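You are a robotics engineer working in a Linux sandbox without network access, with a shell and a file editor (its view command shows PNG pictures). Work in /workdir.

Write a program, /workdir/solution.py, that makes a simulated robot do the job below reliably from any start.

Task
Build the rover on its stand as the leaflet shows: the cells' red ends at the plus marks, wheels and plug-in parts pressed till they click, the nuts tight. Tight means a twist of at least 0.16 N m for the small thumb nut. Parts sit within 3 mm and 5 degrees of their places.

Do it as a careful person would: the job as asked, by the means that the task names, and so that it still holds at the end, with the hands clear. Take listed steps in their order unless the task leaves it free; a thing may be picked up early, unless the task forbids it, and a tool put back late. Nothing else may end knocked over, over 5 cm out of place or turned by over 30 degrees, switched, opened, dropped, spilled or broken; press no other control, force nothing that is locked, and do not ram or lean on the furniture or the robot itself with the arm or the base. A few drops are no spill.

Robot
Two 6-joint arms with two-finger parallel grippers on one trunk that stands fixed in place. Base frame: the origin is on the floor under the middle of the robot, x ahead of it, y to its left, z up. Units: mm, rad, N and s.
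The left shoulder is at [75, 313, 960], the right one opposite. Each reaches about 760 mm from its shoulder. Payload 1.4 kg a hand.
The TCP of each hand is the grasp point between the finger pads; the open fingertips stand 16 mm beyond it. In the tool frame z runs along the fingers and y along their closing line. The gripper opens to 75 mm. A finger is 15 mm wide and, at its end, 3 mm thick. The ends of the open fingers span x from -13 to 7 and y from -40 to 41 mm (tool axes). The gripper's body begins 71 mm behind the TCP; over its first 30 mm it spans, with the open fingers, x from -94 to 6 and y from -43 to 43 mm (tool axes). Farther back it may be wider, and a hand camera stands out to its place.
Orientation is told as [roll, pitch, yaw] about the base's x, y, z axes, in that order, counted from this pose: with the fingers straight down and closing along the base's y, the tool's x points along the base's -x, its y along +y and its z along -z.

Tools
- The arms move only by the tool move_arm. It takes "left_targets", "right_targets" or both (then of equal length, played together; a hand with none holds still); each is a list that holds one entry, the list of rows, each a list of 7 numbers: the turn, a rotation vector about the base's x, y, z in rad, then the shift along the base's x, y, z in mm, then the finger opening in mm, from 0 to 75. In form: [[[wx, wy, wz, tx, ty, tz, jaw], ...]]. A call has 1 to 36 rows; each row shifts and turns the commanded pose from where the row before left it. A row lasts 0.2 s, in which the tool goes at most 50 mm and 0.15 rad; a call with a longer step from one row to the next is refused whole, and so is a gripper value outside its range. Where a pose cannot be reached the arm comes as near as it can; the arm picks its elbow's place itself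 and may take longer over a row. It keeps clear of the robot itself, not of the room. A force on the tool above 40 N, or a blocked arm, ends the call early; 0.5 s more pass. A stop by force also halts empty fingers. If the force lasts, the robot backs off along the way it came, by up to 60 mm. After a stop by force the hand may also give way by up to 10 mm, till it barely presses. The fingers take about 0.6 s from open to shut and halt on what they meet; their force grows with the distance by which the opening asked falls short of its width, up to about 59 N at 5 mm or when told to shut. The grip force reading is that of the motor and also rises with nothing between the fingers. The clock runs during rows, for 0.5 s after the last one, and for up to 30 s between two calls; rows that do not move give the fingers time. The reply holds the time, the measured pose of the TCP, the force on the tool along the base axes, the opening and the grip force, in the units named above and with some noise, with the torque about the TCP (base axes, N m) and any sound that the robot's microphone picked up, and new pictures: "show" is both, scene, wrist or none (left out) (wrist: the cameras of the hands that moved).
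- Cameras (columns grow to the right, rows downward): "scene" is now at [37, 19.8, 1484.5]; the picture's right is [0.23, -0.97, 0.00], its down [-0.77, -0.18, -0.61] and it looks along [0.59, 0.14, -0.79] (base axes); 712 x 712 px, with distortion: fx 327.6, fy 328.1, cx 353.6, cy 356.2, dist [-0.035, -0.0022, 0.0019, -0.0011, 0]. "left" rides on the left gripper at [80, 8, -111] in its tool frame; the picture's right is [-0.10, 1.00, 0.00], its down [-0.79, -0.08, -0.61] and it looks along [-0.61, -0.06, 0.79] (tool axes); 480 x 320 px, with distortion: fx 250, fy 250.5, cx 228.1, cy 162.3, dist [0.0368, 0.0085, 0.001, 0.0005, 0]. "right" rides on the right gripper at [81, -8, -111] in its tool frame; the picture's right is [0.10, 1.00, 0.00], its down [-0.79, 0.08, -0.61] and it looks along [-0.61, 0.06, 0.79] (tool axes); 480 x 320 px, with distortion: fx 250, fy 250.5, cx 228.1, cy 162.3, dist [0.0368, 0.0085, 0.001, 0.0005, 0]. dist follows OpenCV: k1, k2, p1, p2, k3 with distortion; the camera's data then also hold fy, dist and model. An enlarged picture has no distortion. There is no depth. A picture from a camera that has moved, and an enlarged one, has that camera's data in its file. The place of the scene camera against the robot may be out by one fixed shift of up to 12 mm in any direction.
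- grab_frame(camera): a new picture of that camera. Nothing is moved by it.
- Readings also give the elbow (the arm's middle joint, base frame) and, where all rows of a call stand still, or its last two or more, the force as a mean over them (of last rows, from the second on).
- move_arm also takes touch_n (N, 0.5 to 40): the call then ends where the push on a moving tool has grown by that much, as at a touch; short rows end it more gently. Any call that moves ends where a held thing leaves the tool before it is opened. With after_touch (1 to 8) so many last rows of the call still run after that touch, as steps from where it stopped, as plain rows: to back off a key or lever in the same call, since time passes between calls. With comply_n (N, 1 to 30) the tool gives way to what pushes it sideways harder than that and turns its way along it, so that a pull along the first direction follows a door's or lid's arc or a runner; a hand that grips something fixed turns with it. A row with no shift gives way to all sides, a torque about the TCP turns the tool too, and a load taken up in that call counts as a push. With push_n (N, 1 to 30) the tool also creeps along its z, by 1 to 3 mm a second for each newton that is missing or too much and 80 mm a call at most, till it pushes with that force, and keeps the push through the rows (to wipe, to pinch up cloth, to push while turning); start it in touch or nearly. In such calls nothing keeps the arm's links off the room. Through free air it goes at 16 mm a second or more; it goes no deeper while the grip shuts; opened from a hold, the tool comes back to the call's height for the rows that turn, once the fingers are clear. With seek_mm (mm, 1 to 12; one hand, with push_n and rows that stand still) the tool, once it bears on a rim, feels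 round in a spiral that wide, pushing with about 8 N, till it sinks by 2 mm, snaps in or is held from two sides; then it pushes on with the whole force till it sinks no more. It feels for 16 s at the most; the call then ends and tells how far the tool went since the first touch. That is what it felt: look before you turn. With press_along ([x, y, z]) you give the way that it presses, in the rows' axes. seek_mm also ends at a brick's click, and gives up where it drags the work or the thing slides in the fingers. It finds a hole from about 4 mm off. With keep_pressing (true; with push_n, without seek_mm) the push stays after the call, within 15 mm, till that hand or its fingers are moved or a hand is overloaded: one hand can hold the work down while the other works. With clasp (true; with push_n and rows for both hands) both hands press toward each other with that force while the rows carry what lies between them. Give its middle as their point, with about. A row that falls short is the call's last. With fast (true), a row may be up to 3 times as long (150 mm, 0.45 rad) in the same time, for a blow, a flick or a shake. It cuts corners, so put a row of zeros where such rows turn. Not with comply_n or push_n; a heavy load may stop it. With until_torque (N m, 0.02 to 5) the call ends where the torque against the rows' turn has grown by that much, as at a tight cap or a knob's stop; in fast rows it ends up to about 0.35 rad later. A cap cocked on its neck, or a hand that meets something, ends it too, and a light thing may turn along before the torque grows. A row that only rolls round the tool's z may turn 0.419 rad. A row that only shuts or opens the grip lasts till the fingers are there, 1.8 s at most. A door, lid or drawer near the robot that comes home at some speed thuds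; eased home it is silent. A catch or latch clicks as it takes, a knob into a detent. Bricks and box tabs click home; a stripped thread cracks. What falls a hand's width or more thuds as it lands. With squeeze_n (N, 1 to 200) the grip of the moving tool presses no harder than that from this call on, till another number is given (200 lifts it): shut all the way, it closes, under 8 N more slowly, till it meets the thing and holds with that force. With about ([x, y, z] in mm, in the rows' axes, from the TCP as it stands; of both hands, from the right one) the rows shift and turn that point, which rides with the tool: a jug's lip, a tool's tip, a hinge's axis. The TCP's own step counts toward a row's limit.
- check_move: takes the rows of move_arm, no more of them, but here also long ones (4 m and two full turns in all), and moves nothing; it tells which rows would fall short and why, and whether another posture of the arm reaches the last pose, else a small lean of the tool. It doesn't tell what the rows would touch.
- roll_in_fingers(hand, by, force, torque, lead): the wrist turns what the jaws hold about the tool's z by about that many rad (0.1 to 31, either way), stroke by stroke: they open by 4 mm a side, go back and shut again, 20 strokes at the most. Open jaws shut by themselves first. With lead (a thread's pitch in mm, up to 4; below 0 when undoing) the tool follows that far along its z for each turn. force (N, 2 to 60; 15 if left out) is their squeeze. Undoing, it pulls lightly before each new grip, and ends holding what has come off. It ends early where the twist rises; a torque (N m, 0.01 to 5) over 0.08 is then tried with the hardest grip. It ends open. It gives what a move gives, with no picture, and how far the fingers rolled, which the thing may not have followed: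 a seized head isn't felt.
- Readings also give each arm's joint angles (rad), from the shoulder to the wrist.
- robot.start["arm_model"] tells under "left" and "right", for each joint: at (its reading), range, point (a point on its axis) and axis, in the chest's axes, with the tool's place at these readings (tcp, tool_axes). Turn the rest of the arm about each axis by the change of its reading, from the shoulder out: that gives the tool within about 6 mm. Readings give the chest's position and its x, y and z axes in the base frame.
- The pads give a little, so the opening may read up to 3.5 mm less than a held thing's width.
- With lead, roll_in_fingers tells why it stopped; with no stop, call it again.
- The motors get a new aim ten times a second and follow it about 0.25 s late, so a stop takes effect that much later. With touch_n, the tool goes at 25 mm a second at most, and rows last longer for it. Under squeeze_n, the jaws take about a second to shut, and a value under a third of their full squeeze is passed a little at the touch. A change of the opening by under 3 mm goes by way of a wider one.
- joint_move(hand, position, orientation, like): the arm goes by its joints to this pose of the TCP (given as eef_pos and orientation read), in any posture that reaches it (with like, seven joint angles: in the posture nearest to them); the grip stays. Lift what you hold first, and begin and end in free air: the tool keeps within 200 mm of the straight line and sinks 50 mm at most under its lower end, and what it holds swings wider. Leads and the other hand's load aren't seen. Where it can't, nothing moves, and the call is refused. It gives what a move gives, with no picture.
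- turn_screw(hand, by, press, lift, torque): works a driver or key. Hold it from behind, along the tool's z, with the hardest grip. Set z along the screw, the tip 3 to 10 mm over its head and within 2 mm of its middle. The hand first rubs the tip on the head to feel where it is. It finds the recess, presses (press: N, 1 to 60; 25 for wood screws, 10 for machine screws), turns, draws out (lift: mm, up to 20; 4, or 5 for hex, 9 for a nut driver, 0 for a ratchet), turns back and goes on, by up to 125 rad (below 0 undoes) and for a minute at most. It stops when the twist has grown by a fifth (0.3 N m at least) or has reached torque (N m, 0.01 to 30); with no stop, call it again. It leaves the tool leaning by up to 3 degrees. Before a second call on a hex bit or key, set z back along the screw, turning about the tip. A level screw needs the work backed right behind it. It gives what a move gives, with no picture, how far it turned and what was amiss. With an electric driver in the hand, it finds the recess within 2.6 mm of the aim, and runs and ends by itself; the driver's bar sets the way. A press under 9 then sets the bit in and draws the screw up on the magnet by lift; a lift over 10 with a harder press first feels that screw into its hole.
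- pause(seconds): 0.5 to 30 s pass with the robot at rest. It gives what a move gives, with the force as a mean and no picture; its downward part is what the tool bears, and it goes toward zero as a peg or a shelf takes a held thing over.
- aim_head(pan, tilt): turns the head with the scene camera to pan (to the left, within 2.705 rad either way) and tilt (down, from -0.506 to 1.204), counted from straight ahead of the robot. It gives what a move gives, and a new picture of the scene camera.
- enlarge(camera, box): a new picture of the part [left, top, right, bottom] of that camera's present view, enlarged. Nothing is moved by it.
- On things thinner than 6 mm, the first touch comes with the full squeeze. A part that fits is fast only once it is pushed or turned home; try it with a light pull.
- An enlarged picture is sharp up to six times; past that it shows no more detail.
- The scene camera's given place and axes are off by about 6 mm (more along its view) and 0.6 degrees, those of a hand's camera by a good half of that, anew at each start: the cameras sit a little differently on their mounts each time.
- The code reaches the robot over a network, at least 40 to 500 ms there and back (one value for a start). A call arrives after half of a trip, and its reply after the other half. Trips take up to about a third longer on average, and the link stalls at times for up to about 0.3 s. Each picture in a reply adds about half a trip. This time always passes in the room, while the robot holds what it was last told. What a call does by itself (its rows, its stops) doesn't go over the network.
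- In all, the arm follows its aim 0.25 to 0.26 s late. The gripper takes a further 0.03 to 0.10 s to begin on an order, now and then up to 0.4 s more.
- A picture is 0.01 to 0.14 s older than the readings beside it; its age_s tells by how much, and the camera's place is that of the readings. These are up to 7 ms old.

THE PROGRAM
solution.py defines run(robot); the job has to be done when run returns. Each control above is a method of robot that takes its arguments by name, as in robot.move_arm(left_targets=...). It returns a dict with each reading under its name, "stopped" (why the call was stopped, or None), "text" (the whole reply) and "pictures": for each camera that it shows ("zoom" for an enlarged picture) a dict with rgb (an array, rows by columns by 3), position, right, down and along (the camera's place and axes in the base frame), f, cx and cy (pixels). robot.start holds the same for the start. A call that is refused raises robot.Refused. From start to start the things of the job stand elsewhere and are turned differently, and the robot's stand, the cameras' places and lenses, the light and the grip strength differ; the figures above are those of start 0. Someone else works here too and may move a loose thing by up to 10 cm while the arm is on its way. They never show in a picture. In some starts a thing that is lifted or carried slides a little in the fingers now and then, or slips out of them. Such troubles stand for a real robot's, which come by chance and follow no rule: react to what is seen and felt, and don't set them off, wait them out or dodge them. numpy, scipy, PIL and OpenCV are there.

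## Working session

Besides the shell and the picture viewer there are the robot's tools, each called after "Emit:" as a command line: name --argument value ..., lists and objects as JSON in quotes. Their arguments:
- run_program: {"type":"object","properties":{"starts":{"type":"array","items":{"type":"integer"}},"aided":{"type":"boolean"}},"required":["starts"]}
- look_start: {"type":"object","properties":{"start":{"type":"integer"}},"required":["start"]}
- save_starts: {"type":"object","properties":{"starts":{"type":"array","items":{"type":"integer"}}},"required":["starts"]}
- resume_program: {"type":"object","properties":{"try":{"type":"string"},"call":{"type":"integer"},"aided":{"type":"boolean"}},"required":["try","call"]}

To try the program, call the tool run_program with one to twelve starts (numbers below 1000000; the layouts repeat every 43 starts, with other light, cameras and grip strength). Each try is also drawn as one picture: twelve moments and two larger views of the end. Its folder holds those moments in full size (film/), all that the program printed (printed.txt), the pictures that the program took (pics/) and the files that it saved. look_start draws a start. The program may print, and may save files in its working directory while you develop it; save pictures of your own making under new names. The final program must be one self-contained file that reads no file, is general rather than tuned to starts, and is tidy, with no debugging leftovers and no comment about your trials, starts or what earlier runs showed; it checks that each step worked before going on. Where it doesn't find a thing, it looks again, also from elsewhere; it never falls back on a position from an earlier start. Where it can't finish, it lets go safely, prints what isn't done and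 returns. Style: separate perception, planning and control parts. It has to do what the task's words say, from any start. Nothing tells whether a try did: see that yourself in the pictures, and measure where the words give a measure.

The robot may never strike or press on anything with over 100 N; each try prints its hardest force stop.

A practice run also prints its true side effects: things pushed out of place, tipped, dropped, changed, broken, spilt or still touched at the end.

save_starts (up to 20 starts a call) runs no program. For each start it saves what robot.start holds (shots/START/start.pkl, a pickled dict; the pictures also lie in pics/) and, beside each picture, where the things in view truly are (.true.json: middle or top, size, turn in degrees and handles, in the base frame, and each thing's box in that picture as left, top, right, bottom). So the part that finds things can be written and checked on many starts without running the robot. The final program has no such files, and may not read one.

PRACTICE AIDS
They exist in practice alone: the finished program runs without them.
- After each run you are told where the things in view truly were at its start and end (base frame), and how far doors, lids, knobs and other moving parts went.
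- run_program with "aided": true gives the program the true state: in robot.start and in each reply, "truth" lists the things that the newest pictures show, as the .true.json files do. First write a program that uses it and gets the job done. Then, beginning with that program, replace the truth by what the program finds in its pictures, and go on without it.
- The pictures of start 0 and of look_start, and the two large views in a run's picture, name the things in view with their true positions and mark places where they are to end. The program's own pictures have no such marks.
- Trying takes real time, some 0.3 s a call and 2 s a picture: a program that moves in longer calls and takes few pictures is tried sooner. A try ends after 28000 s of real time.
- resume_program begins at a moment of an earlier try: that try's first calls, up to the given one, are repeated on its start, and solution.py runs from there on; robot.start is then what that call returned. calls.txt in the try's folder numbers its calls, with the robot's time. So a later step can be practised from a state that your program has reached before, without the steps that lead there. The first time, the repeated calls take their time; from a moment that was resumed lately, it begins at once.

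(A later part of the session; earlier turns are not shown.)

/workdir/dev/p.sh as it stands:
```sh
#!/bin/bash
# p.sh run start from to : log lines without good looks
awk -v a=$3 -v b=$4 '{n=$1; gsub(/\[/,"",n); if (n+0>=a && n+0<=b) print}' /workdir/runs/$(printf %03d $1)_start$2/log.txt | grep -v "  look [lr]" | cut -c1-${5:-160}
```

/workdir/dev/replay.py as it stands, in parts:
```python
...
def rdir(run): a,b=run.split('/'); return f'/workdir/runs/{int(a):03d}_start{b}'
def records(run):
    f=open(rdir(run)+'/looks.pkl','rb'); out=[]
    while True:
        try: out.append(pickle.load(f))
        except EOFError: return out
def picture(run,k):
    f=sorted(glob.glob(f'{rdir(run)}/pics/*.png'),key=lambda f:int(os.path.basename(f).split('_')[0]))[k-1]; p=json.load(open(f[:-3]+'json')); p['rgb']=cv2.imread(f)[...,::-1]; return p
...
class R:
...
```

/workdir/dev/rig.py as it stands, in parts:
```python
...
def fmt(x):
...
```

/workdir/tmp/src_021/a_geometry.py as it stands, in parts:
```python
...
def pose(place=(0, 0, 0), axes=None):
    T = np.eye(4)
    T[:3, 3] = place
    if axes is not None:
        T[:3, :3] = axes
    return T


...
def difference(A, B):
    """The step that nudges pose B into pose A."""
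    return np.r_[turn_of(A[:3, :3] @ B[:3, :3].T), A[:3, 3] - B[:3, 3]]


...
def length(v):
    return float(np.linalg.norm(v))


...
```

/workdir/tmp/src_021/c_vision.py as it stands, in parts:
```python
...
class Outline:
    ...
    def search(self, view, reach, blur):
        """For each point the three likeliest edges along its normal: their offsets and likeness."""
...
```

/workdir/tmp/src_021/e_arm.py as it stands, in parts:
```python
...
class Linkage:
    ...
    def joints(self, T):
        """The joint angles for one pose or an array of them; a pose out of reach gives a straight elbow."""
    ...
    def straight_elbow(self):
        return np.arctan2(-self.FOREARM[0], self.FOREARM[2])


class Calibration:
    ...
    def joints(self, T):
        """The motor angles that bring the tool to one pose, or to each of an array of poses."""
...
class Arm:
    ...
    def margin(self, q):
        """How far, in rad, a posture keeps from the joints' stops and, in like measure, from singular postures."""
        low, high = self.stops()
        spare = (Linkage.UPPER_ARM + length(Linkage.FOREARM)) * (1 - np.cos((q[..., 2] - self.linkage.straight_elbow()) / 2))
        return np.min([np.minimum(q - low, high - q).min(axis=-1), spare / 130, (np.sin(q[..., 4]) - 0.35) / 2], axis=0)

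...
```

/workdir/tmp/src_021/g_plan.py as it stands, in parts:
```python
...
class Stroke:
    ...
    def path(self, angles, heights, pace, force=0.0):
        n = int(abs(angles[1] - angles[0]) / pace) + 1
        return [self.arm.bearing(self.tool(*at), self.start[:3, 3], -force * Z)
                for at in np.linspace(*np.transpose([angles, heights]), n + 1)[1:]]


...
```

```bash
cd /workdir; dev/p.sh 21 10 380 470 | grep -v "left <\|slid" | cut -c1-140; echo; dev/p.sh 21 11 440 540 | grep -v "slid" | cut -c1-140
```

```text
382 locate spacer <0.2 0.1 0.0 | -0.1 3.0 -0.0> True [0.87] 240
384 down <-0.0 0.3 0.1 | -1.2 0.6 -1.8>
387 shut 11.30 12 <0.1 -0.5 -0.0 | 1.6 0.6 -0.5> <0.0 -0.6 0.1 | 2.0 0.4 1.6>
389 grasped <0.6 0.7 0.0 | 1.0 -0.0 -0.2> 0.86 164
393 hold <0.0 0.1 -0.0 | 0.1 -0.0 0.0> 0.71 157
396 hold <0.1 0.0 -0.0 | 0.0 -0.0 -0.0> 0.70 155
400 ready <0.0 0.1 0.2 | 0.4 0.9 0.3>
401 probe 0.83 <-0.3 -0.4 -0.1 | 1.3 -1.1 40.3> 39.50
402 felt <-0.2 -0.1 0.1 | 0.5 0.3 40.7>
402 !! The spacer has not gone in.
407 hold <0.0 0.0 -0.0 | -0.0 0.0 -0.0> 0.69 157
410 hold <-0.0 -0.1 0.0 | -0.0 -0.0 0.0> 0.71 158
412 ready <0.0 0.1 0.0 | 0.1 0.1 0.3>
413 probe 0.83 <-0.7 -0.9 0.1 | 2.8 -2.4 36.3> 39.50
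414 felt <-0.3 -0.6 0.3 | 3.8 -0.3 35.7>
416 !! The spacer has not gone in.
421 hold <-0.0 0.0 0.0 | 0.0 0.0 0.0> 0.73 159
424 hold <0.0 0.1 -0.0 | 0.0 -0.0 -0.0> 0.66 156
428 ready <-0.1 -0.1 0.2 | 0.7 0.3 0.2>
429 probe 0.83 <-0.3 -0.3 -0.2 | 1.4 -1.1 39.8> 39.50
430 felt <-0.2 -0.4 -0.2 | 1.3 -0.4 40.4>
430 !! The spacer has not gone in.
435 hold <-0.0 0.0 0.0 | 0.0 0.0 -0.0> 0.73 155
438 hold <0.0 -0.0 -0.0 | 0.0 -0.0 -0.0> 0.77 157
442 ready <-0.0 0.1 0.1 | 0.1 0.8 0.0>
443 probe 0.83 <-0.4 -0.6 -0.1 | 2.4 -1.8 38.1> 39.50
444 felt <1.3 1.0 0.2 | -2.3 6.5 31.4>
447 hold <0.0 -0.2 -0.0 | -0.1 0.0 0.0> 0.84 158
447 seen <1.4 -0.6 0.0 | -1.5 9.3 29.4>
448 felt <2.1 -0.4 0.4 | -1.1 9.3 29.4>
451 hold <-0.0 0.0 0.0 | -0.0 -0.0 0.0> 0.78 158
451 seen <2.1 -0.3 0.3 | -1.7 9.3 29.5>
453 !! The spacer has not gone in.
458 hold <-0.1 -0.6 0.1 | 0.0 0.0 -0.1> 0.71 175
465 carry rear spacer left cost 6.1 w12 +12 +14 (37, 0, 15, 0.17) (37, 0, 14, 0.29) from [320. 348. 756.]
470 locate spacer <-1.5 -0.5 -0.0 | -0.7 2.7 1.7> True [0.86 0.84] 278

440 locate spacer <0.1 -0.0 -0.0 | -1.1 -2.5 0.9> True [0.93] 167
443 down <-0.1 0.1 -0.0 | -2.4 0.5 -0.1>
446 shut 11.30 12 <-0.1 -0.0 0.1 | -0.2 0.5 -0.1> <0.1 -0.0 -0.0 | 0.2 0.1 -0.1>
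448 grasped <0.7 -0.1 0.0 | -0.3 0.6 0.2> 0.81 156
453 hold <-0.3 0.6 -0.4 | -0.2 -0.2 -0.0> 0.92 164
456 hold <0.1 0.0 0.1 | -0.0 -0.0 0.0> 0.89 164
458 ready <-0.3 -0.2 -0.0 | -0.2 -0.6 0.5>
459 probe 1.22 <-0.0 -0.1 -0.1 | -1.6 -0.5 37.7> 39.50
460 felt <-0.6 1.0 0.2 | -1.2 -0.2 29.8>
463 hold <0.1 0.2 0.1 | 0.1 -0.0 0.0> 0.81 148
463 seen <0.3 -0.9 -0.2 | -0.5 -0.8 4.1>
464 felt <1.0 -0.6 -0.5 | -0.3 -0.7 3.9>
467 hold <0.1 0.0 0.2 | 0.0 -0.1 -0.0> 0.86 146
467 seen <1.2 -0.8 -0.6 | -0.6 -0.6 4.1>
469 !! The spacer has not gone in.
474 hold <-0.1 -0.3 -0.1 | -0.1 0.1 -0.1> 0.92 167
477 hold <0.0 -0.2 0.0 | -0.0 -0.0 0.0> 0.90 166
478 ready <-0.0 0.2 0.3 | 0.0 0.1 -0.4>
479 probe 1.23 <0.3 -0.1 -0.3 | -0.6 -0.7 41.1> 39.50
480 felt <-0.6 0.9 0.0 | -0.6 -0.2 32.1>
483 hold <0.1 0.2 0.1 | 0.1 -0.1 0.0> 0.85 142
483 seen <1.1 -0.7 -0.7 | -0.5 -1.2 4.1>
484 felt <0.6 -0.6 -0.6 | -0.6 -1.2 3.9>
487 hold <0.0 0.1 0.1 | 0.1 -0.0 -0.0> 0.87 143
487 seen <0.9 -0.5 -0.6 | -0.4 -1.1 4.1>
489 !! The spacer has not gone in.
494 hold <0.0 -0.2 0.1 | -0.1 -0.0 0.0> 0.88 168
497 hold <-0.1 -0.1 -0.1 | -0.0 0.0 0.0> 0.90 166
498 ready <-0.4 -0.1 -0.0 | 0.4 0.2 0.9>
499 probe 1.19 <-0.2 -0.1 -0.0 | -0.9 0.6 37.0> 39.50
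500 felt <-0.4 1.2 0.1 | 0.4 0.6 30.4>
503 hold <0.1 0.1 0.1 | 0.0 -0.0 0.0> 0.85 150
503 seen <0.4 -0.5 -0.5 | -0.6 -1.1 4.3>
504 felt <0.6 -0.9 -0.6 | -0.4 -0.8 4.2>
507 hold <0.2 -0.0 0.3 | 0.0 -0.1 0.0> 0.83 151
507 seen <0.9 -0.7 -0.6 | -0.5 -0.9 4.3>
509 !! The spacer has not gone in.
514 hold <-0.1 -0.4 -0.1 | -0.1 0.0 -0.0> 0.90 172
517 hold <-0.1 -0.1 -0.1 | -0.0 0.0 -0.0> 0.90 168
520 ready <0.2 -0.1 -0.3 | -0.6 -0.2 0.1>
521 probe 1.18 <0.0 0.5 0.0 | -1.0 0.8 34.4> 39.50
524 hold <0.0 0.1 0.0 | 0.0 0.0 0.0> 0.88 149
524 seen <0.6 -0.6 0.0 | -0.6 -0.9 4.1>
525 felt <0.4 -0.9 -0.2 | -0.4 -0.9 4.0>
528 hold <0.1 -0.0 0.1 | -0.0 -0.0 0.0> 0.87 147
528 seen <0.8 -1.0 -0.4 | -0.7 -0.8 4.1>
530 !! The spacer has not gone in.
532 !! right spacer: no place is found for the spacer
   [537 move_arm {'touch_n': 5}] stopped in row 9 (left hand): touch
```

```bash
cd /workdir; python3 dev/replay.py 21/11 both 463 21/3 429; dev/p.sh 21 3 345 445 | grep -v "slid\|hold" | cut -c1-140;  dev/p.sh 21 11 296 306 | cut -c1-160; dev/p.sh 21 11 432 436 | cut -c1-160
```

```text
354 ready <-0.2 -0.0 0.0 | 0.0 0.1 0.5>
355 probe 1.52 <0.5 0.4 -0.0 | -2.1 1.9 31.3> 39.50
358 seen <-0.1 -0.1 0.0 | 0.5 1.3 7.8>
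359 felt <-0.2 -0.5 0.1 | 0.6 1.0 7.8>
362 seen <-0.3 -0.4 0.1 | 0.7 0.6 7.8>
366 !! The spacer has not gone in.
378 ready <0.1 -0.1 -0.3 | -0.7 -0.5 0.2>
379 probe 1.52 <0.5 0.5 0.1 | -1.0 1.2 30.4> 39.50
382 seen <0.0 0.2 0.1 | -0.1 0.2 7.8>
383 felt <-0.3 -0.3 -0.1 | 1.2 1.1 7.9>
386 seen <-0.5 -0.4 -0.1 | 0.6 -0.7 7.7>
388 !! The spacer has not gone in.
400 ready <0.1 -0.0 0.1 | -0.5 -0.6 -0.6>
401 probe 1.52 <0.6 0.7 0.1 | -1.3 1.1 29.4> 39.50
404 seen <-0.4 -0.2 -0.1 | -1.0 -1.0 7.8>
405 felt <-0.5 -0.1 0.1 | 0.5 0.5 7.4>
408 seen <-0.8 -0.3 -0.1 | -0.1 -1.7 7.8>
410 !! The spacer has not gone in.
421 ready <0.0 -0.1 -0.2 | -0.0 0.2 0.7>
422 probe 1.51 <0.5 0.4 -0.1 | -1.8 1.2 30.0> 39.50
425 seen <-7.5 -6.7 -0.1 | 0.8 -1.0 7.6>
426 felt <-1.0 -0.9 -0.2 | -1.9 1.8 6.3>
429 seen <-1.5 -1.2 -0.1 | 0.6 0.1 8.1>
433 FAST 8.09 8.19
434 pushed 2 <-1.6 -1.4 -0.3 | -0.0 0.3 6.5>
438   look FAILED l <-0.2 0.2 -0.3 | -0.2 -0.6 -3.3> 0.39 2181
441   look FAILED l <-0.3 0.2 -0.3 | -0.5 -0.6 -3.9> 0.38 2178
441 left <-0.3 0.9 0.0 | 0.0 0.0 0.1> 0.42 206
441 === right spacer OK t 617 cpu 40 real 1034
441 carry deck right cost 0.0 w43 +12 +14 (7, 0, 44, 0.32) (7, 0, 44, 0.32) from [ 420. -281.  771.]
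   [442 move_arm ] left hand out of reach, approached as far as the arm can: row 10 (row 10: joint 4 at its end (1 is at the shoulder); shor
442 !! deck: the left arm was stopped: the pose is out of reach
442 carry deck right cost 0.1 w33 +12 +14 (7, 0, 44, 0.32) (7, 0, 44, 0.32) from [ 420. -281.  771.]
296 ready <-0.0 -0.1 -0.0 | -0.1 -0.6 -0.3>
297 probe 0.86 <0.8 -0.4 0.4 | 0.3 -3.3 -0.4> 11
   [298 move_arm ] heard: snap
298 pushed 10 <0.7 -0.7 0.2 | 2.4 2.8 1.3>
302 left <-1.0 -0.0 0.1 | -0.4 0.6 -1.0> 0.62 297
302 === right wheel OK t 410 cpu 33 real 551
302 carry rear spacer left cost 0.0 w12 +12 +14 (0, 0, 52, 0.32) (0, 0, 52, 0.24) from [481. 296. 770.]
   [303 move_arm ] stopped in row 18 (right hand): the arm was blocked
303 !! rear spacer: the right arm was stopped: stopped in row 18 (right hand): the arm was blocked; the commanded pose is now the measured one
303 carry rear spacer left cost 0.0 w12 +12 +14 (7, 0, 59, 0.32) (7, 0, 59, 0.24) from [406. 331. 770.]
```

View /workdir/tmp/ov.png

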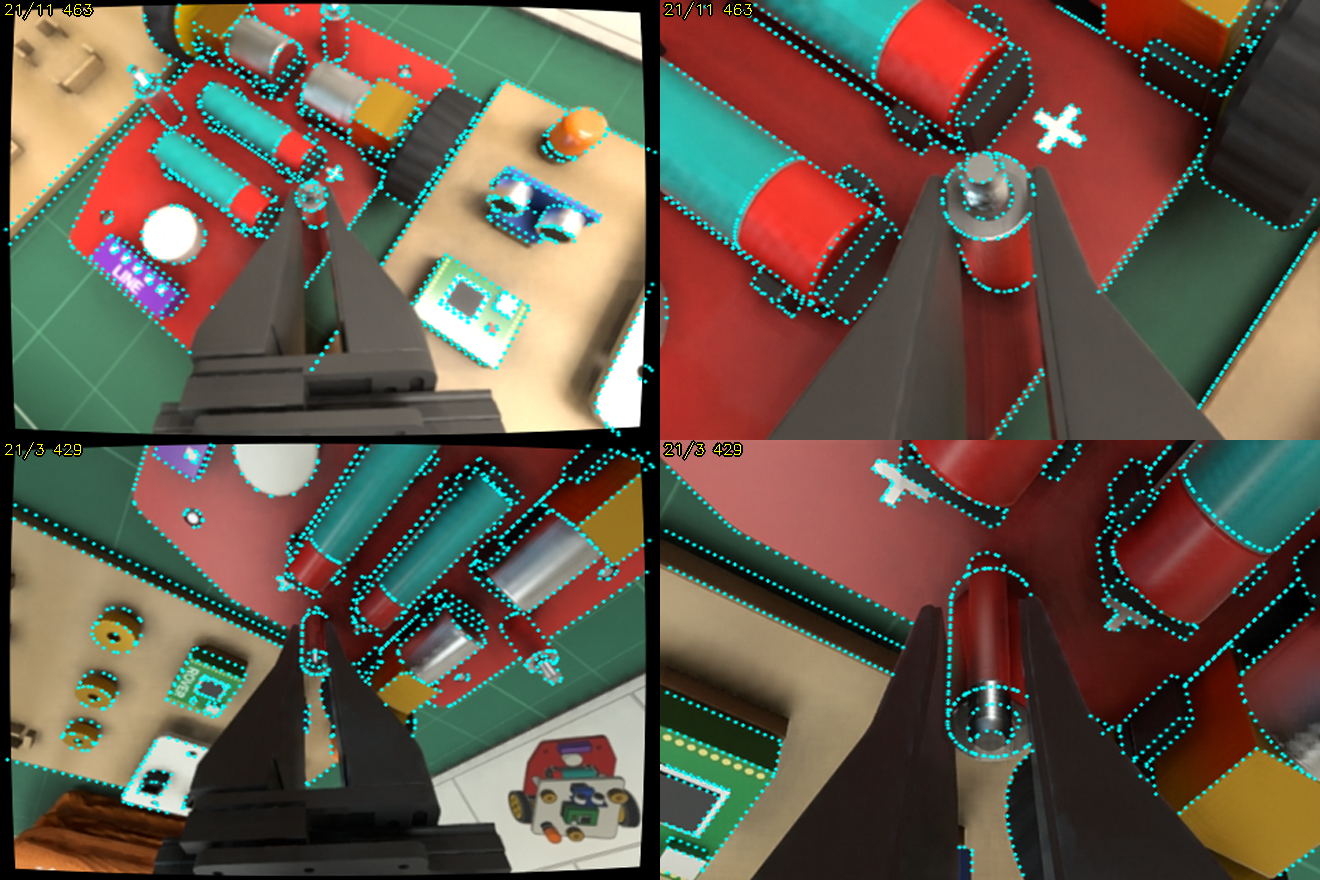

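```bash
cd /workdir; grep -E "^(355|356|359|363|426|430|431|432|434|435|436) " runs/021_start3/trace.txt | cut -c1-200; dev/p.sh 21 3 330 350 | grep carry; grep -E "^(460|461|464|468|302|303|304|305) " runs/021_start11/trace.txt | cut -c1-200;  dev/p.sh 21 11 420 440 | grep carry; grep -E "^ *\[(303|442) " runs/021_start11/log.txt runs/021_start3/log.txt | cut -c1-420
```

```text
355 t487.1 l rows 7 sum [0.01, 0.01, -0.0, -3.08, 1.79, -12.57] jaw 0 pos [399.3, -73.1, 835.4] ori [0.012, -0.246, -0.322] F [2.8, -3.3, -0.6] w 11.0
356 t490.5 l rows 13 sum [-0.01, -0.01, 0.0, 1.91, -2.98, -34.63] jaw 0 pos [400.5, -74.4, 810.3] ori [0.007, -0.257, -0.321] F [1.7, -2.2, 7.0] w 11.0
359 t498.2 l rows 28 sum [0.0, 0.0, -0.0, -1.41, 1.62, 0.92] jaw 0 pos [400.6, -74.8, 810.3] ori [0.007, -0.263, -0.32] F [0.5, -0.5, 4.8] w 11.0
363 t502.9 l rows 5 sum [0.01, 0.0, -0.0, -1.77, 0.23, 16.76] jaw 0 pos [398.7, -75.4, 812.5] ori [0.009, -0.256, -0.321] F [-0.4, 1.0, -0.9] w 11.0
426 t597.7 l rows 30 sum [0.26, 0.23, -0.0, -27.4, 31.5, -29.82] jaw 0 pos [397.0, -72.1, 810.7] ori [0.014, -0.079, -0.85] F [0.3, -1.5, 12.5] w 11.0
430 t602.2 l rows 5 sum [0.02, 0.01, -0.01, -4.45, 2.88, 14.16] jaw 0 pos [395.8, -72.4, 811.2] ori [0.018, -0.08, -0.854] F [3.0, -2.4, 8.4] w 11.0
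432 t605.6 l rows 9 sum [-0.01, -0.01, -0.0, 0.89, -1.29, 15.32] jaw 0 pos [396.1, -72.1, 812.1] ori [0.018, -0.08, -0.855] F [3.8, -3.1, 4.2] w 11.0
434 t610.3 l rows 16 sum [-0.0, -0.0, -0.0, 2.04, -1.55, -21.23] jaw 0 pos [395.8, -72.4, 810.6] ori [0.019, -0.079, -0.857] F [0.4, -0.2, 8.8] w 11.0
435 t611.7 l rows 2 sum [0.0, 0.0, 0.0, 0.0, 0.0, 0.0] jaw 20 pos [389.5, -64.9, 794.6] ori [0.024, -0.026, -0.857] F [1.7, -1.8, 4.7] w 20.1
436 t614.0 l rows 7 sum [-0.02, -0.02, -0.01, 1.67, 0.31, 46.42] jaw 20 pos [390.3, -63.1, 803.0] ori [0.023, -0.037, -0.866] F [1.0, -0.8, -3.8] w 20.1
331 carry right spacer left cost 0.2 w12 +12 +8 (15, 0, 37, 0.32) (14, 0, 37, 0.28) from [550. 292. 763.]
303 t416.6 r rows 18 sum [-0.19, 0.03, -1.6, -236.88, -465.21, 181.96] jaw 70 pos [228.6, -474.9, 1014.5] ori [-0.005, 0.009, 0.002] F [-1.7, 1.0, -2.1] w 69.8
304 t418.1 r rows 1 sum [0.01, -0.01, -0.0, 1.52, -5.42, 4.46] jaw 70 pos [232.9, -482.8, 1024.8] ori [-0.014, -0.021, 0.0] F [-1.7, 2.7, -2.6] w 69.8
460 t652.2 l rows 28 sum [-0.01, -0.01, -0.0, 1.42, -1.3, 6.17] jaw 0 pos [385.1, 19.0, 826.9] ori [0.06, 0.841, -2.358] F [1.0, -2.2, -0.1] w 11.3
461 t655.3 l rows 12 sum [0.01, -0.02, -0.0, 0.74, -0.98, -39.31] jaw 0 pos [385.0, 18.3, 800.7] ori [0.079, 0.869, -2.349] F [0.0, 0.4, 2.2] w 11.3
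464 t662.6 l rows 28 sum [-0.02, 0.02, 0.0, -1.62, 0.36, -0.55] jaw 0 pos [385.4, 18.5, 800.6] ori [0.061, 0.873, -2.368] F [0.4, -1.1, 1.3] w 11.3
468 t666.3 l rows 5 sum [-0.01, -0.01, -0.0, 1.2, -0.76, 18.87] jaw 0 pos [385.2, 19.0, 807.2] ori [0.085, 0.855, -2.347] F [-0.8, 1.0, 0.0] w 11.3
431 carry right spacer left cost 5.6 w12 +12 +8 (37, -2, 14, 0.23) (52, 0, 74, 0.16) from [399. 303. 762.]
runs/021_start11/log.txt:   [303 move_arm ] stopped in row 18 (right hand): the arm was blocked
runs/021_start3/log.txt:   [442 move_arm ] left hand out of reach, approached as far as the arm can: row 10 (row 10: joint 4 at its end (1 is at the shoulder); short by 35.0 mm and 0.035 rad)
```

```bash
cd /workdir; dev/p.sh 21 0 515 645 | grep -v "slid\|hold" | cut -c1-140 | head -60; echo ...; dev/p.sh 21 0 880 940 | grep -v "slid\|hold" | cut -c1-170;  grep -E "^(90[0-9]|91[0-9]) " runs/021_start0/trace.txt | cut -c1-170
```

```text
515 locate nut <0.2 0.0 0.0 | -0.9 1.7 0.9> True [0.90] 160
518 locate nut <0.0 -0.2 -0.0 | -0.7 1.3 0.1> True [0.92] 156
519 down <-0.3 -0.4 -0.0 | 0.6 -0.4 0.2>
520 shut 21.60 22.50 <-0.2 -0.4 -0.0 | 0.4 -0.3 -0.4> <0.1 -0.0 -0.0 | -0.2 0.1 -0.6>
522 grasped <0.0 -0.3 -0.0 | -0.1 0.9 -0.0> 0.89 134
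532 ready <0.1 -0.1 -0.1 | -0.3 -0.3 -0.5>
533 probe 0.75 <-0.2 -0.2 -0.0 | 1.5 -0.2 6.6> 6.50
534 felt <-0.0 -0.0 -0.0 | 0.5 0.2 6.3>
537 seen <-0.7 0.2 -0.1 | 1.9 0.9 6.9>
539 !! The nut has not gone in.
551 ready <-0.1 -0.1 0.0 | 0.9 -0.4 3.0>
552 probe 0.73 <-0.2 -0.4 -0.1 | 1.0 -0.8 6.2> 6.50
553 felt <-0.2 -0.4 -0.1 | 1.4 -0.2 6.9>
556 seen <-0.8 -0.1 -0.4 | 1.6 0.5 6.8>
558 !! The nut has not gone in.
567 ready <0.0 0.0 0.0 | 0.3 0.1 1.0>
568 probe 0.73 <-0.4 -0.7 -0.0 | 1.3 -1.2 6.5> 6.50
569 felt <-0.4 -0.7 -0.2 | 1.8 -0.7 6.7>
572 seen <-1.0 0.1 -0.1 | 2.3 0.5 6.8>
574 !! The nut has not gone in.
585 ready <0.0 -0.1 -0.0 | 0.2 0.0 -0.1>
586 probe 0.73 <-0.3 -0.3 -0.0 | 1.7 -0.9 7.4> 6.50
587 felt <-0.1 -0.3 0.1 | 0.9 -0.3 6.7>
590 seen <-0.6 -0.1 -0.3 | 1.9 0.4 6.7>
592 !! The nut has not gone in.
603 left <0.3 -0.2 0.0 | 0.3 -0.9 1.1> 0.89 159
603 carry rear nut left cost 9.1 w22 +12 +14 (44, 0, 7, 0.31) (45, 0, 7, 0.26) from [501. -76. 766.]
608 locate nut <0.3 -0.0 0.0 | -0.9 1.5 0.8> True [0.90] 165
611 locate nut <-0.2 -0.2 -0.0 | -0.6 1.3 0.2> True [0.87] 158
613 down <-0.2 -0.2 -0.0 | 0.4 -0.4 0.5>
614 shut 21.80 22.50 <-0.3 -0.2 -0.1 | 0.4 -0.2 0.4> <-0.2 0.0 -0.1 | 0.0 0.2 -0.1>
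616 grasped <-0.0 0.1 -0.0 | -0.1 0.5 -0.2> 0.85 136
627 ready <0.0 0.5 -0.1 | -2.3 -0.1 -3.0>
628 probe 0.74 <0.2 0.5 -0.2 | -2.8 -0.3 5.8> 6.50
629 felt <0.1 0.4 0.0 | -2.2 -0.4 7.0>
632 seen <0.1 0.3 -0.1 | -2.1 1.4 5.8>
636 FAST 5.80 6.17
637 pushed 2 <0.1 0.6 -0.3 | -1.5 1.4 5.4>
641 left <0.1 -0.2 0.0 | -0.5 -0.4 0.1> 0.72 170
641 stroke left 5.14 45.00 45.00
644 nut [-0.0 -0.3 5.2] 0.68
...
880 shut 21.80 22.50 <-0.1 -0.1 -0.2 | 0.1 -1.2 0.3> <0.1 -0.1 -0.0 | -0.3 -0.2 -0.2>
882 grasped <0.2 0.2 0.0 | -0.0 0.1 -0.1> 0.80 128
894 ready <-0.1 0.3 -0.1 | -0.4 -0.7 -0.5>
895 probe 0.89 <0.2 0.2 -0.0 | -1.3 0.6 4.0> 6.50
896 felt <-0.3 0.3 -0.1 | 0.3 -0.2 5.0>
899   look FAILED r <0.6 0.0 -0.4 | 19.4 3.0 5.8> 0.45 980
902 seen <-0.3 0.1 -0.4 | 7.1 -1.3 4.8>
904 !! The nut has not gone in.
   [914 move_arm ] stopped in row 1 (right hand): the force on the tool passed its limit at 40 N (the readings are from after the stop)
914 !! right nut: the right arm was stopped: stopped in row 1 (right hand): the force on the tool passed its limit at 40 N (the readings are from after the stop
   [917 move_arm ] stopped in row 4 (right hand): the force on the tool passed its limit at 40 N (the readings are from after the stop)
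   [918 move_arm {'touch_n': 5}] stopped in row 1 (right hand): touch
929 found nut [491.8 -13.9 756.1] 1.00 True 1.71
929 carry right nut left cost 3.4 w22 +5 +14 (30, 0, 82, 0.23) (30, 0, 81, 0.11) from [492. -14. 756.]
934 locate nut <0.1 0.2 0.0 | -0.0 -0.0 -0.2> True [0.98 0.98 0.39 0.46 0.23 0.36] 106
937 locate nut <-0.1 0.0 -0.0 | 0.1 0.1 -0.2> True [0.88] 118
939 down <-0.0 0.4 0.2 | -0.8 1.5 -1.0>
900 t1312.4 r rows 1 sum [0, 0, 0, 0, 0, 0] jaw 0 pos [557.1, 28.3, 853.6] ori [0.155, 0.705, -1.386] F [6.2, 2.0, 0.6] w 21.8
903 t1314.7 r rows 6 sum [0.01, 0.0, 0.01, -7.38, 1.73, 8.27] jaw 0 pos [549.4, 29.0, 860.3] ori [0.157, 0.705, -1.379] F [1.8, 1.7, 0.1] w 21.8
905 t1315.8 r rows 1 sum [-0.0, -0.0, -0.0, -0.61, -1.46, 0.98] jaw 0 pos [548.4, 28.3, 862.5] ori [0.157, 0.705, -1.379] F [2.4, 0.5, -0.9] w 21.8
906 t1317.6 r rows 6 sum [-0.0, 0.0, -0.0, 0.52, -0.85, 21.24] jaw 0 pos [548.6, 27.7, 881.4] ori [0.157, 0.705, -1.379] F [1.4, 1.0, -0.9] w 21.8
907 t1318.9 r rows 3 sum [-0.01, 0.0, 0.09, 0.83, 0.19, -16.75] jaw 0 pos [547.8, 28.8, 870.5] ori [0.169, 0.698, -1.29] F [-2.8, -0.9, -1.1] w 21.8
910 t1320.7 r rows 2 sum [0.01, -0.02, 0.0, 8.17, -0.17, -6.86] jaw 0 pos [560.0, 30.0, 869.1] ori [0.215, 0.7, -1.25] F [-6.9, -2.1, -1.4] w 21.8
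913 t1322.8 r rows 2 sum [-0.0, -0.01, -0.01, 8.86, 3.32, 3.28] jaw 0 pos [563.6, 33.5, 873.9] ori [0.227, 0.711, -1.243] F [-25.2, -7.1, -0.4] w 21.8
914 t1323.7 r rows 1 sum [-0.01, -0.0, -0.01, 2.61, -1.72, -1.27] jaw 0 pos [562.4, 33.3, 875.9] ori [0.236, 0.796, -1.225] F [6.1, 2.1, -1.3] w 21.3
915 t1325.1 r rows 4 sum [0.0, 0.0, 0.0, 0.0, 0.0, 0.0] jaw 0 pos [561.0, 31.5, 875.1] ori [0.216, 0.78, -1.245] F [8.0, 2.2, 0.4] w 21.3
916 t1326.9 r rows 6 sum [-0.02, 0.01, -0.01, -1.47, -2.05, 18.29] jaw 0 pos [548.5, 24.1, 871.3] ori [0.105, 0.749, -1.326] F [-21.8, -6.1, -3.1] w 21.3
917 t1328.3 r rows 36 sum [-1.17, -1.53, 1.81, -33.56, -129.97, -18.76] jaw 0 pos [537.2, 20.7, 884.0] ori [0.049, 0.733, -1.358] F [0.6, -0.9, -0.7] w 21.3
918 t1329.1 r rows 30 sum [-0.0, 0.0, 0.0, 0.32, 0.99, -119.18] jaw 0 pos [533.5, 17.5, 856.0] ori [-0.042, 0.719, -1.422] F [5.5, 1.1, -0.4] w 21.3
919 t1330.2 r rows 2 sum [0.0, 0.0, 0.0, 0.0, 0.0, 0.0] jaw 31 pos [537.2, 20.5, 876.6] ori [0.029, 0.728, -1.372] F [6.8, 1.2, -0.8] w 31.7
```

```bash
cd /workdir; cat > tmp/t_q.py <<'E'
import sys,re; sys.path[:0]=['/workdir/dev']
from replay import *
run,a,b=sys.argv[1],int(sys.argv[2]),int(sys.argv[3])
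for l in open(rdir(run)+'/trace.txt'):
    n=int(l.split()[0])
    if a<=n<=b:
        arm=Arm(R(run),'left' if l.split()[2]=='l' else 'right')
        pos,ori,F=[eval(re.search(k+r' (\[.*?\])',l).group(1)) for k in('pos','ori','F')]
        q=arm.linkage.joints(pose(pos,Rotation.from_euler('xyz',ori).as_matrix()@np.diag([-1.,1,-1])))
        print(n,np.round(q,3),round(float(arm.margin(q)),3),F)
print(arm.linkage.straight_elbow(),arm.linkage.ranges.T)
for r in records(run):
    if r['what']=='look' and a<=r['n']<=b: print(r['n'],r['q'],r['ok'],fmt(difference(r['camera'],r['guess'])))
E
python3 tmp/t_q.py 21/0 885 920; dev/p.sh 21 0 868 872 | grep carry; python3 dev/replay.py 21/0 wide 893 899 902 912
```

```text
885 [0.37 1.16 0.74 0.96 0.91 1.81] 0.125 [6.3, 2.3, -1.4]
888 [0.35 1.23 0.67 0.98 0.91 1.8 ] 0.091 [6.8, 2.6, -1.3]
891 [0.35 1.25 0.62 0.98 0.9  1.8 ] 0.073 [-6.0, -2.1, -0.7]
892 [0.35 1.26 0.61 0.99 0.9  1.8 ] 0.067 [3.5, 1.3, 0.0]
893 [0.35 1.26 0.62 1.   0.91 1.8 ] 0.07 [-0.8, 0.3, -1.5]
894 [0.35 1.26 0.61 1.   0.91 1.8 ] 0.066 [5.4, 2.0, 0.2]
895 [0.35 1.26 0.64 0.97 0.9  1.8 ] 0.078 [0.4, 0.0, 0.7]
896 [0.35 1.28 0.59 1.01 0.91 1.8 ] 0.061 [5.4, 1.2, 1.2]
897 [0.36 1.14 0.88 0.8  0.92 1.91] 0.147 [6.4, 2.2, -0.7]
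900 [0.36 1.14 0.87 0.79 0.92 1.91] 0.145 [6.2, 2.0, 0.6]
903 [0.36 1.09 0.94 0.77 0.92 1.91] 0.145 [1.8, 1.7, 0.1]
905 [0.36 1.08 0.95 0.77 0.92 1.91] 0.146 [2.4, 0.5, -0.9]
906 [0.36 1.06 0.91 0.83 0.92 1.91] 0.147 [1.4, 1.0, -0.9]
907 [0.36 1.16 0.75 0.95 0.9  1.81] 0.131 [-2.8, -0.9, -1.1]
910 [0.35 1.24 0.62 0.98 0.9  1.79] 0.071 [-6.9, -2.1, -1.4]
913 [0.35 1.26 0.55 1.01 0.89 1.79] 0.049 [-25.2, -7.1, -0.4]
914 [0.34 1.26 0.61 0.95 0.8  1.8 ] 0.067 [6.1, 2.1, -1.3]
915 [0.34 1.25 0.61 0.96 0.82 1.8 ] 0.069 [8.0, 2.2, 0.4]
916 [0.34 1.23 0.63 1.05 0.84 1.79] 0.077 [-21.8, -6.1, -3.1]
917 [0.34 1.19 0.65 1.12 0.85 1.79] 0.083 [0.6, -0.9, -0.7]
918 [0.34 1.27 0.6  1.17 0.86 1.79] 0.063 [5.5, 1.1, -0.4]
919 [0.34 1.22 0.62 1.14 0.86 1.79] 0.073 [6.8, 1.2, -0.8]
920 [0.34 1.2  0.58 1.1  0.86 1.79] 0.058 [-11.5, -2.8, -3.7]
0.2401710078601731 [[-2.58 -1.54  0.03 -1.54  0.03 -2.06]
 [ 3.02  2.06  3.05  1.54  3.11  2.06]]
887 [0.37 1.16 0.74 0.96 0.91 1.81] True <-0.4 0.1 0.2 | -9.1 3.0 -0.2>
890 [0.35 1.23 0.67 0.98 0.91 1.8 ] True <-0.0 -0.2 0.0 | -4.3 -0.4 0.5>
899 [0.36 1.14 0.88 0.8  0.92 1.91] False <0.0 0.0 0.0 | 0.0 0.0 0.0>
902 [0.36 1.14 0.87 0.79 0.92 1.91] True <-0.2 -0.1 -0.3 | 4.1 -0.6 0.1>
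904 [0.36 1.09 0.94 0.77 0.92 1.91] True <0.1 0.2 -0.0 | 1.4 0.3 -0.3>
909 [0.36 1.16 0.75 0.95 0.9  1.81] True <-0.7 1.2 0.1 | -4.4 1.8 -6.0>
912 [0.35 1.24 0.62 0.98 0.9  1.79] True <-0.3 1.4 0.1 | -8.1 -2.2 -7.4>
```

View /workdir/tmp/ov.png

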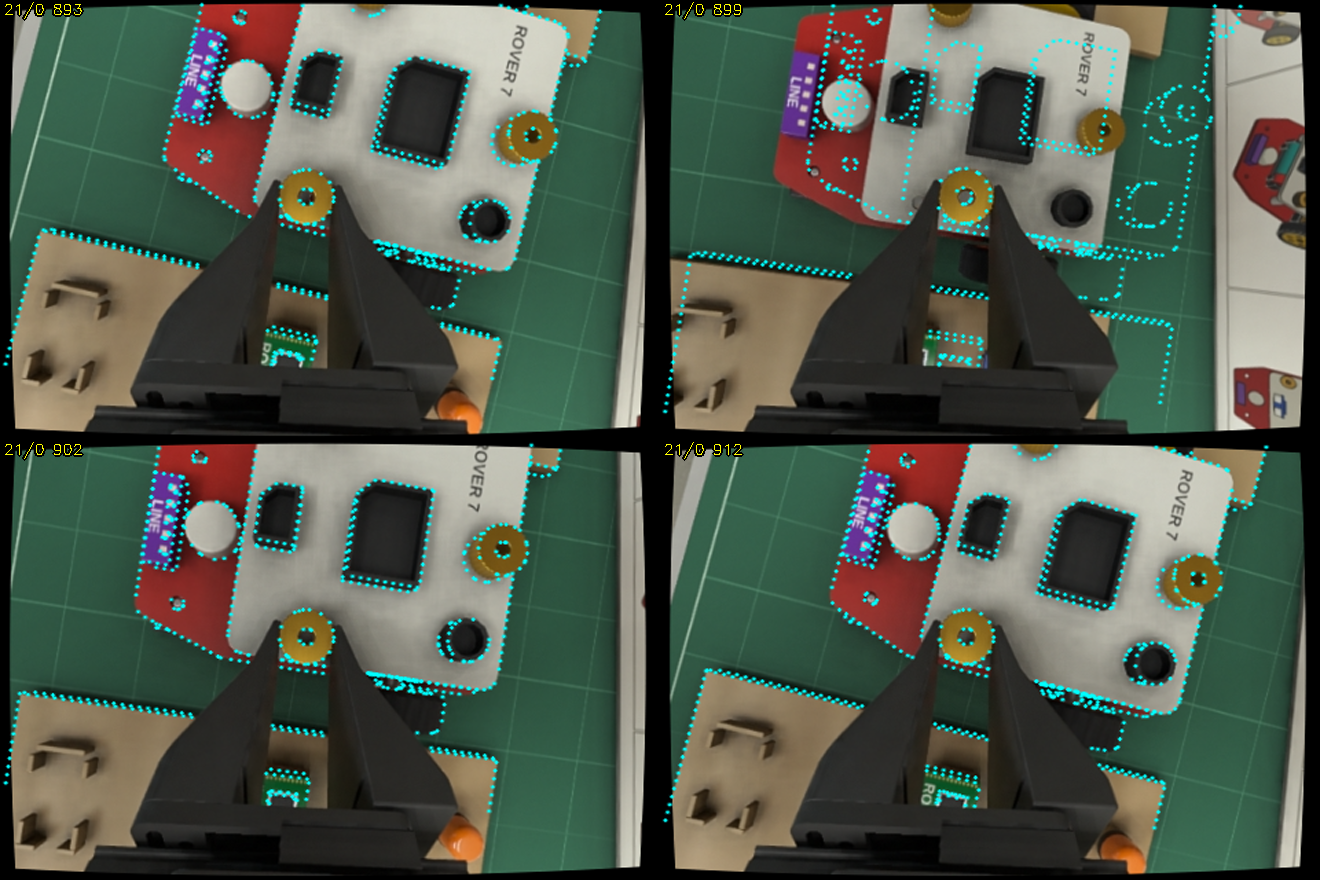

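```bash
cd /workdir; grep -E "^(89[3-9]|900) " runs/021_start0/trace.txt | cut -c1-170; sed -n '896,903p' runs/021_start0/calls.txt; python3 - <<'E'
import sys; sys.path[:0]=['/workdir/dev']
from replay import *
run='21/0'
for r in records(run):
    if r['what']=='look' and 890<=r['n']<=904:
        for k in range(r['pic']-r['views']+1,r['pic']+1):
            p=picture(run,k); print(r['n'],k,p['position'],p.get('age_s'),np.round(p['along'],3))
E
```

```text
893 t1300.0 r rows 1 sum [0.0, -0.01, 0.0, 0.26, 0.37, 5.42] jaw 0 pos [556.9, 29.7, 856.6] ori [0.164, 0.693, -1.293] F [-0.8, 0.3, -1.5] w 21.8
894 t1300.7 r rows 1 sum [0.0, 0.01, -0.0, -0.17, -1.16, -4.8] jaw 0 pos [557.7, 27.9, 856.1] ori [0.16, 0.695, -1.297] F [5.4, 2.0, 0.2] w 21.8
895 t1302.9 r rows 7 sum [-0.02, 0.0, -0.0, -1.16, -0.64, -13.61] jaw 0 pos [556.6, 29.2, 851.2] ori [0.163, 0.7, -1.293] F [0.4, 0.0, 0.7] w 21.8
896 t1309.1 r rows 28 sum [0.01, -0.01, -0.0, 0.9, 1.9, 8.56] jaw 0 pos [558.5, 28.5, 852.1] ori [0.157, 0.693, -1.3] F [5.4, 1.2, 1.2] w 21.8
897 t1310.0 r rows 2 sum [0.02, -0.0, -0.08, -0.94, 1.06, 7.47] jaw 0 pos [555.1, 27.7, 849.9] ori [0.143, 0.702, -1.392] F [6.4, 2.2, -0.7] w 21.8
900 t1312.4 r rows 1 sum [0, 0, 0, 0, 0, 0] jaw 0 pos [557.1, 28.3, 853.6] ori [0.155, 0.705, -1.386] F [6.2, 2.0, 0.6] w 21.8
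896 1309.1 s move_arm
897 1310.0 s move_arm
898 1310.1 s grab_frame
899 1310.2 s enlarge
900 1312.4 s pause
901 1312.5 s grab_frame
902 1312.5 s enlarge
903 1314.7 s move_arm
890 339 [531.0, 12.7, 990.1] 0.024 [ 0.17  0.07 -0.98]
890 340 [530.9, 12.8, 989.7] 0.047 [ 0.17  0.07 -0.98]
899 341 [533.4, 14.7, 983.8] 0.021 [ 0.16  0.06 -0.98]
899 342 [534.2, 14.7, 981.2] 0.034 [ 0.15  0.06 -0.99]
902 343 [533.6, 14.3, 988.9] 0.043 [ 0.17  0.07 -0.98]
902 344 [533.6, 14.3, 988.9] 0.023 [ 0.17  0.07 -0.98]
904 345 [526.1, 15.4, 995.4] 0.025 [ 0.17  0.07 -0.98]
```

```bash
cd /workdir; python3 dev/replay.py 21/0 both plain 899 902
```

```text
(no output)
```

View /workdir/tmp/ov.png

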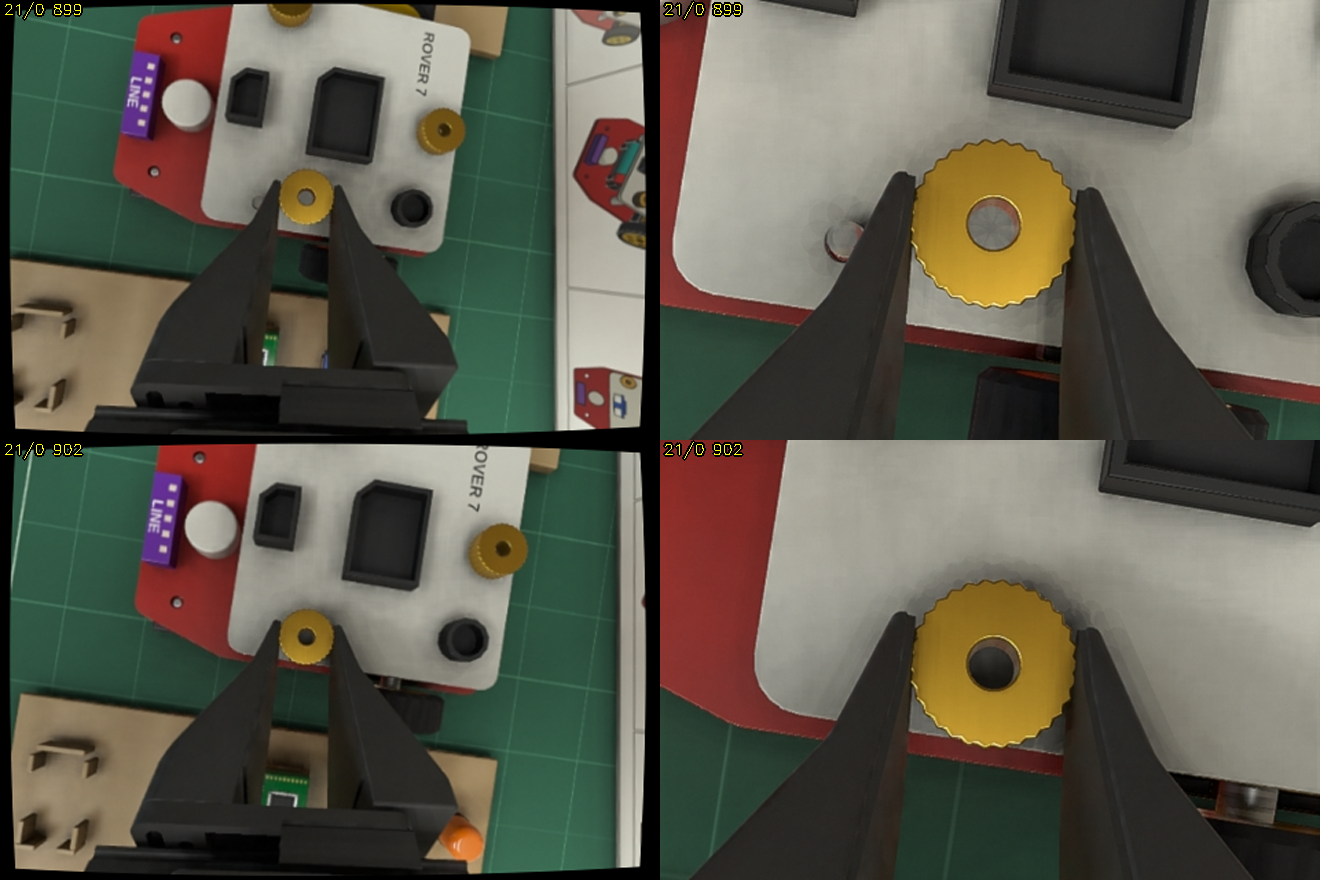

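```bash
cd /workdir; cat > tmp/t_stat.py <<'E'
import sys,re,glob; sys.path[:0]=['/workdir/dev']
from replay import *
rows=[]
for d in sorted(glob.glob('runs/02[01]_start*')):
    run=f"{int(d[5:8])}/{d.split('start')[1]}"
    for r in records(run):
        if r['what']=='look' and r['n']>100:
            m=difference(r['camera'],r['guess']); rows.append((r['q'][2],length(m[3:]),r['ok'],run,r['n'],r['arm'][0],r['hold'] is not None,r['q']))
for lo,hi in((0,.55),(.55,.65),(.65,.75),(.75,.9),(.9,1.1),(1.1,1.5),(1.5,2),(2,3)):
    s=[r for r in rows if lo<=r[0]<hi]; e=np.array([r[1] for r in s if r[2]])
    if len(e): print(lo,hi,len(s),'failed',sum(not r[2] for r in s),'pct',np.round(np.percentile(e,[50,90,99]),1))
for r in rows:
    if r[1]>7 or not r[2]: print(r[3],r[4],r[5],r[6],r[2],round(r[1],1),np.round(r[7],2)) if r[3] not in('20/10',) and not (r[3]=='20/0' and r[4]>1125) else 0
E
python3 tmp/t_stat.py | head -70
```

```text
0 0.55 15 failed 2 pct [ 2.  10.6 15.3]
0.55 0.65 21 failed 0 pct [1.5 4.1 9.8]
0.65 0.75 77 failed 2 pct [1.5 3.6 8.8]
0.75 0.9 491 failed 11 pct [1.3 2.8 5.1]
0.9 1.1 1053 failed 25 pct [1.1 2.2 3.5]
1.1 1.5 668 failed 15 pct [1.1 2.1 4.1]
1.5 2 758 failed 36 pct [1.  2.1 3.7]
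2 3 298 failed 9 pct [0.8 1.9 3.7]
20/0 325 l False False 0.0 [-0.22  0.63  2.02  0.13  1.74 -0.99]
20/0 1106 r True True 7.5 [0.37 1.16 0.74 0.97 0.92 1.82]
20/0 1118 r True False 0.0 [0.36 1.16 0.91 0.85 0.93 1.88]
20/11 462 r True False 0.0 [-0.06  0.32  2.44  0.05  0.82 -0.92]
20/11 631 r True True 7.4 [ 0.6   1.12  0.88  1.15  1.37 -0.99]
20/11 641 r False True 11.4 [ 0.62  1.25  0.4   1.5   1.36 -0.98]
20/11 653 r False True 15.9 [ 0.64  1.19  0.53  1.36  1.32 -0.99]
20/11 732 l False False 0.0 [-0.5   0.51  1.78  0.76  1.81  1.09]
20/11 1114 r True False 0.0 [ 0.59  1.08  0.68  1.34  1.38 -0.99]
20/11 1135 l False False 0.0 [ 0.25  0.48  1.79  0.62  1.19 -1.15]
20/11 1149 l False False 0.0 [0.07 0.62 1.68 0.84 1.25 1.79]
20/11 1152 l False False 0.0 [0.06 0.62 1.72 0.79 1.25 1.75]
20/11 1157 l False False 0.0 [0.05 0.7  1.76 0.68 1.23 1.75]
20/11 1162 l True False 0.0 [ 0.92  1.19  0.67  1.18  2.11 -0.58]
20/11 1183 l False False 0.0 [ 0.32  0.38  1.95  0.42  1.36 -1.14]
20/11 1198 l False False 0.0 [0.08 0.49 1.82 0.68 1.35 1.79]
20/11 1213 l False False 0.0 [ 0.19  0.63  1.55  0.87  1.09 -1.2 ]
20/11 1227 l False False 0.0 [0.17 0.69 1.45 1.09 1.56 1.89]
20/11 1233 l False False 0.0 [0.25 0.68 1.43 1.15 1.69 1.89]
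20/11 1236 l False False 0.0 [0.24 0.68 1.45 1.11 1.64 1.9 ]
20/11 1243 l False False 0.0 [0.24 0.75 1.54 0.97 1.63 1.9 ]
20/11 1251 l True False 0.0 [ 0.84  0.78  1.57  0.27  1.84 -0.79]
20/13 1033 r False False 0.0 [-0.97  0.65  1.83  0.47  0.93  1.93]
20/13 1051 r False False 0.0 [-0.94  0.65  1.78  0.57  1.06  1.94]
20/13 1070 r False False 0.0 [-0.91  0.69  1.64  0.7   1.19  1.95]
20/13 1088 r False False 0.0 [-1.    0.7   1.75  0.53  0.92  1.89]
20/13 1105 r False False 0.0 [-0.92  0.69  1.63  0.71  1.19  1.94]
20/13 1123 r False False 0.0 [-1.04  0.74  1.76  0.45  0.79  1.88]
20/7 567 r True False 0.0 [0.58 0.95 0.97 0.82 1.85 0.43]
20/8 541 r True True 7.6 [0.17 0.97 1.11 0.86 1.24 1.97]
21/0 200 l False False 0.0 [-0.22  0.64  2.01  0.12  1.72 -1.06]
21/0 203 l False False 0.0 [-0.22  0.64  2.01  0.12  1.71 -1.06]
21/0 887 r True True 9.6 [0.37 1.16 0.74 0.96 0.91 1.81]
21/0 899 r True False 0.0 [0.36 1.14 0.88 0.8  0.92 1.91]
21/0 909 r True True 7.7 [0.36 1.16 0.75 0.95 0.9  1.81]
21/0 912 r True True 11.2 [0.35 1.24 0.62 0.98 0.9  1.79]
21/11 292 r True True 10.1 [ 0.59  1.12  0.87  1.16  1.37 -0.99]
21/11 302 r False True 7.0 [ 0.62  1.23  0.43  1.47  1.37 -0.98]
21/11 601 r True True 9.2 [0.86 0.95 0.96 1.12 1.87 0.8 ]
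21/12 306 l False False 0.0 [ 0.    1.18  0.81  0.46  1.56 -0.15]
21/12 309 l False False 0.0 [ 0.    1.18  0.8   0.46  1.55 -0.15]
21/3 123 r False True 7.8 [1.09 1.05 0.97 1.19 1.48 0.84]
21/3 438 l False False 0.0 [ 0.84  1.29  0.47  1.34  1.59 -0.02]
21/3 441 l False False 0.0 [ 0.84  1.3   0.46  1.35  1.59 -0.02]
21/4 106 r False True 7.3 [ 0.85  1.15  0.74  0.99  1.5  -0.66]
```

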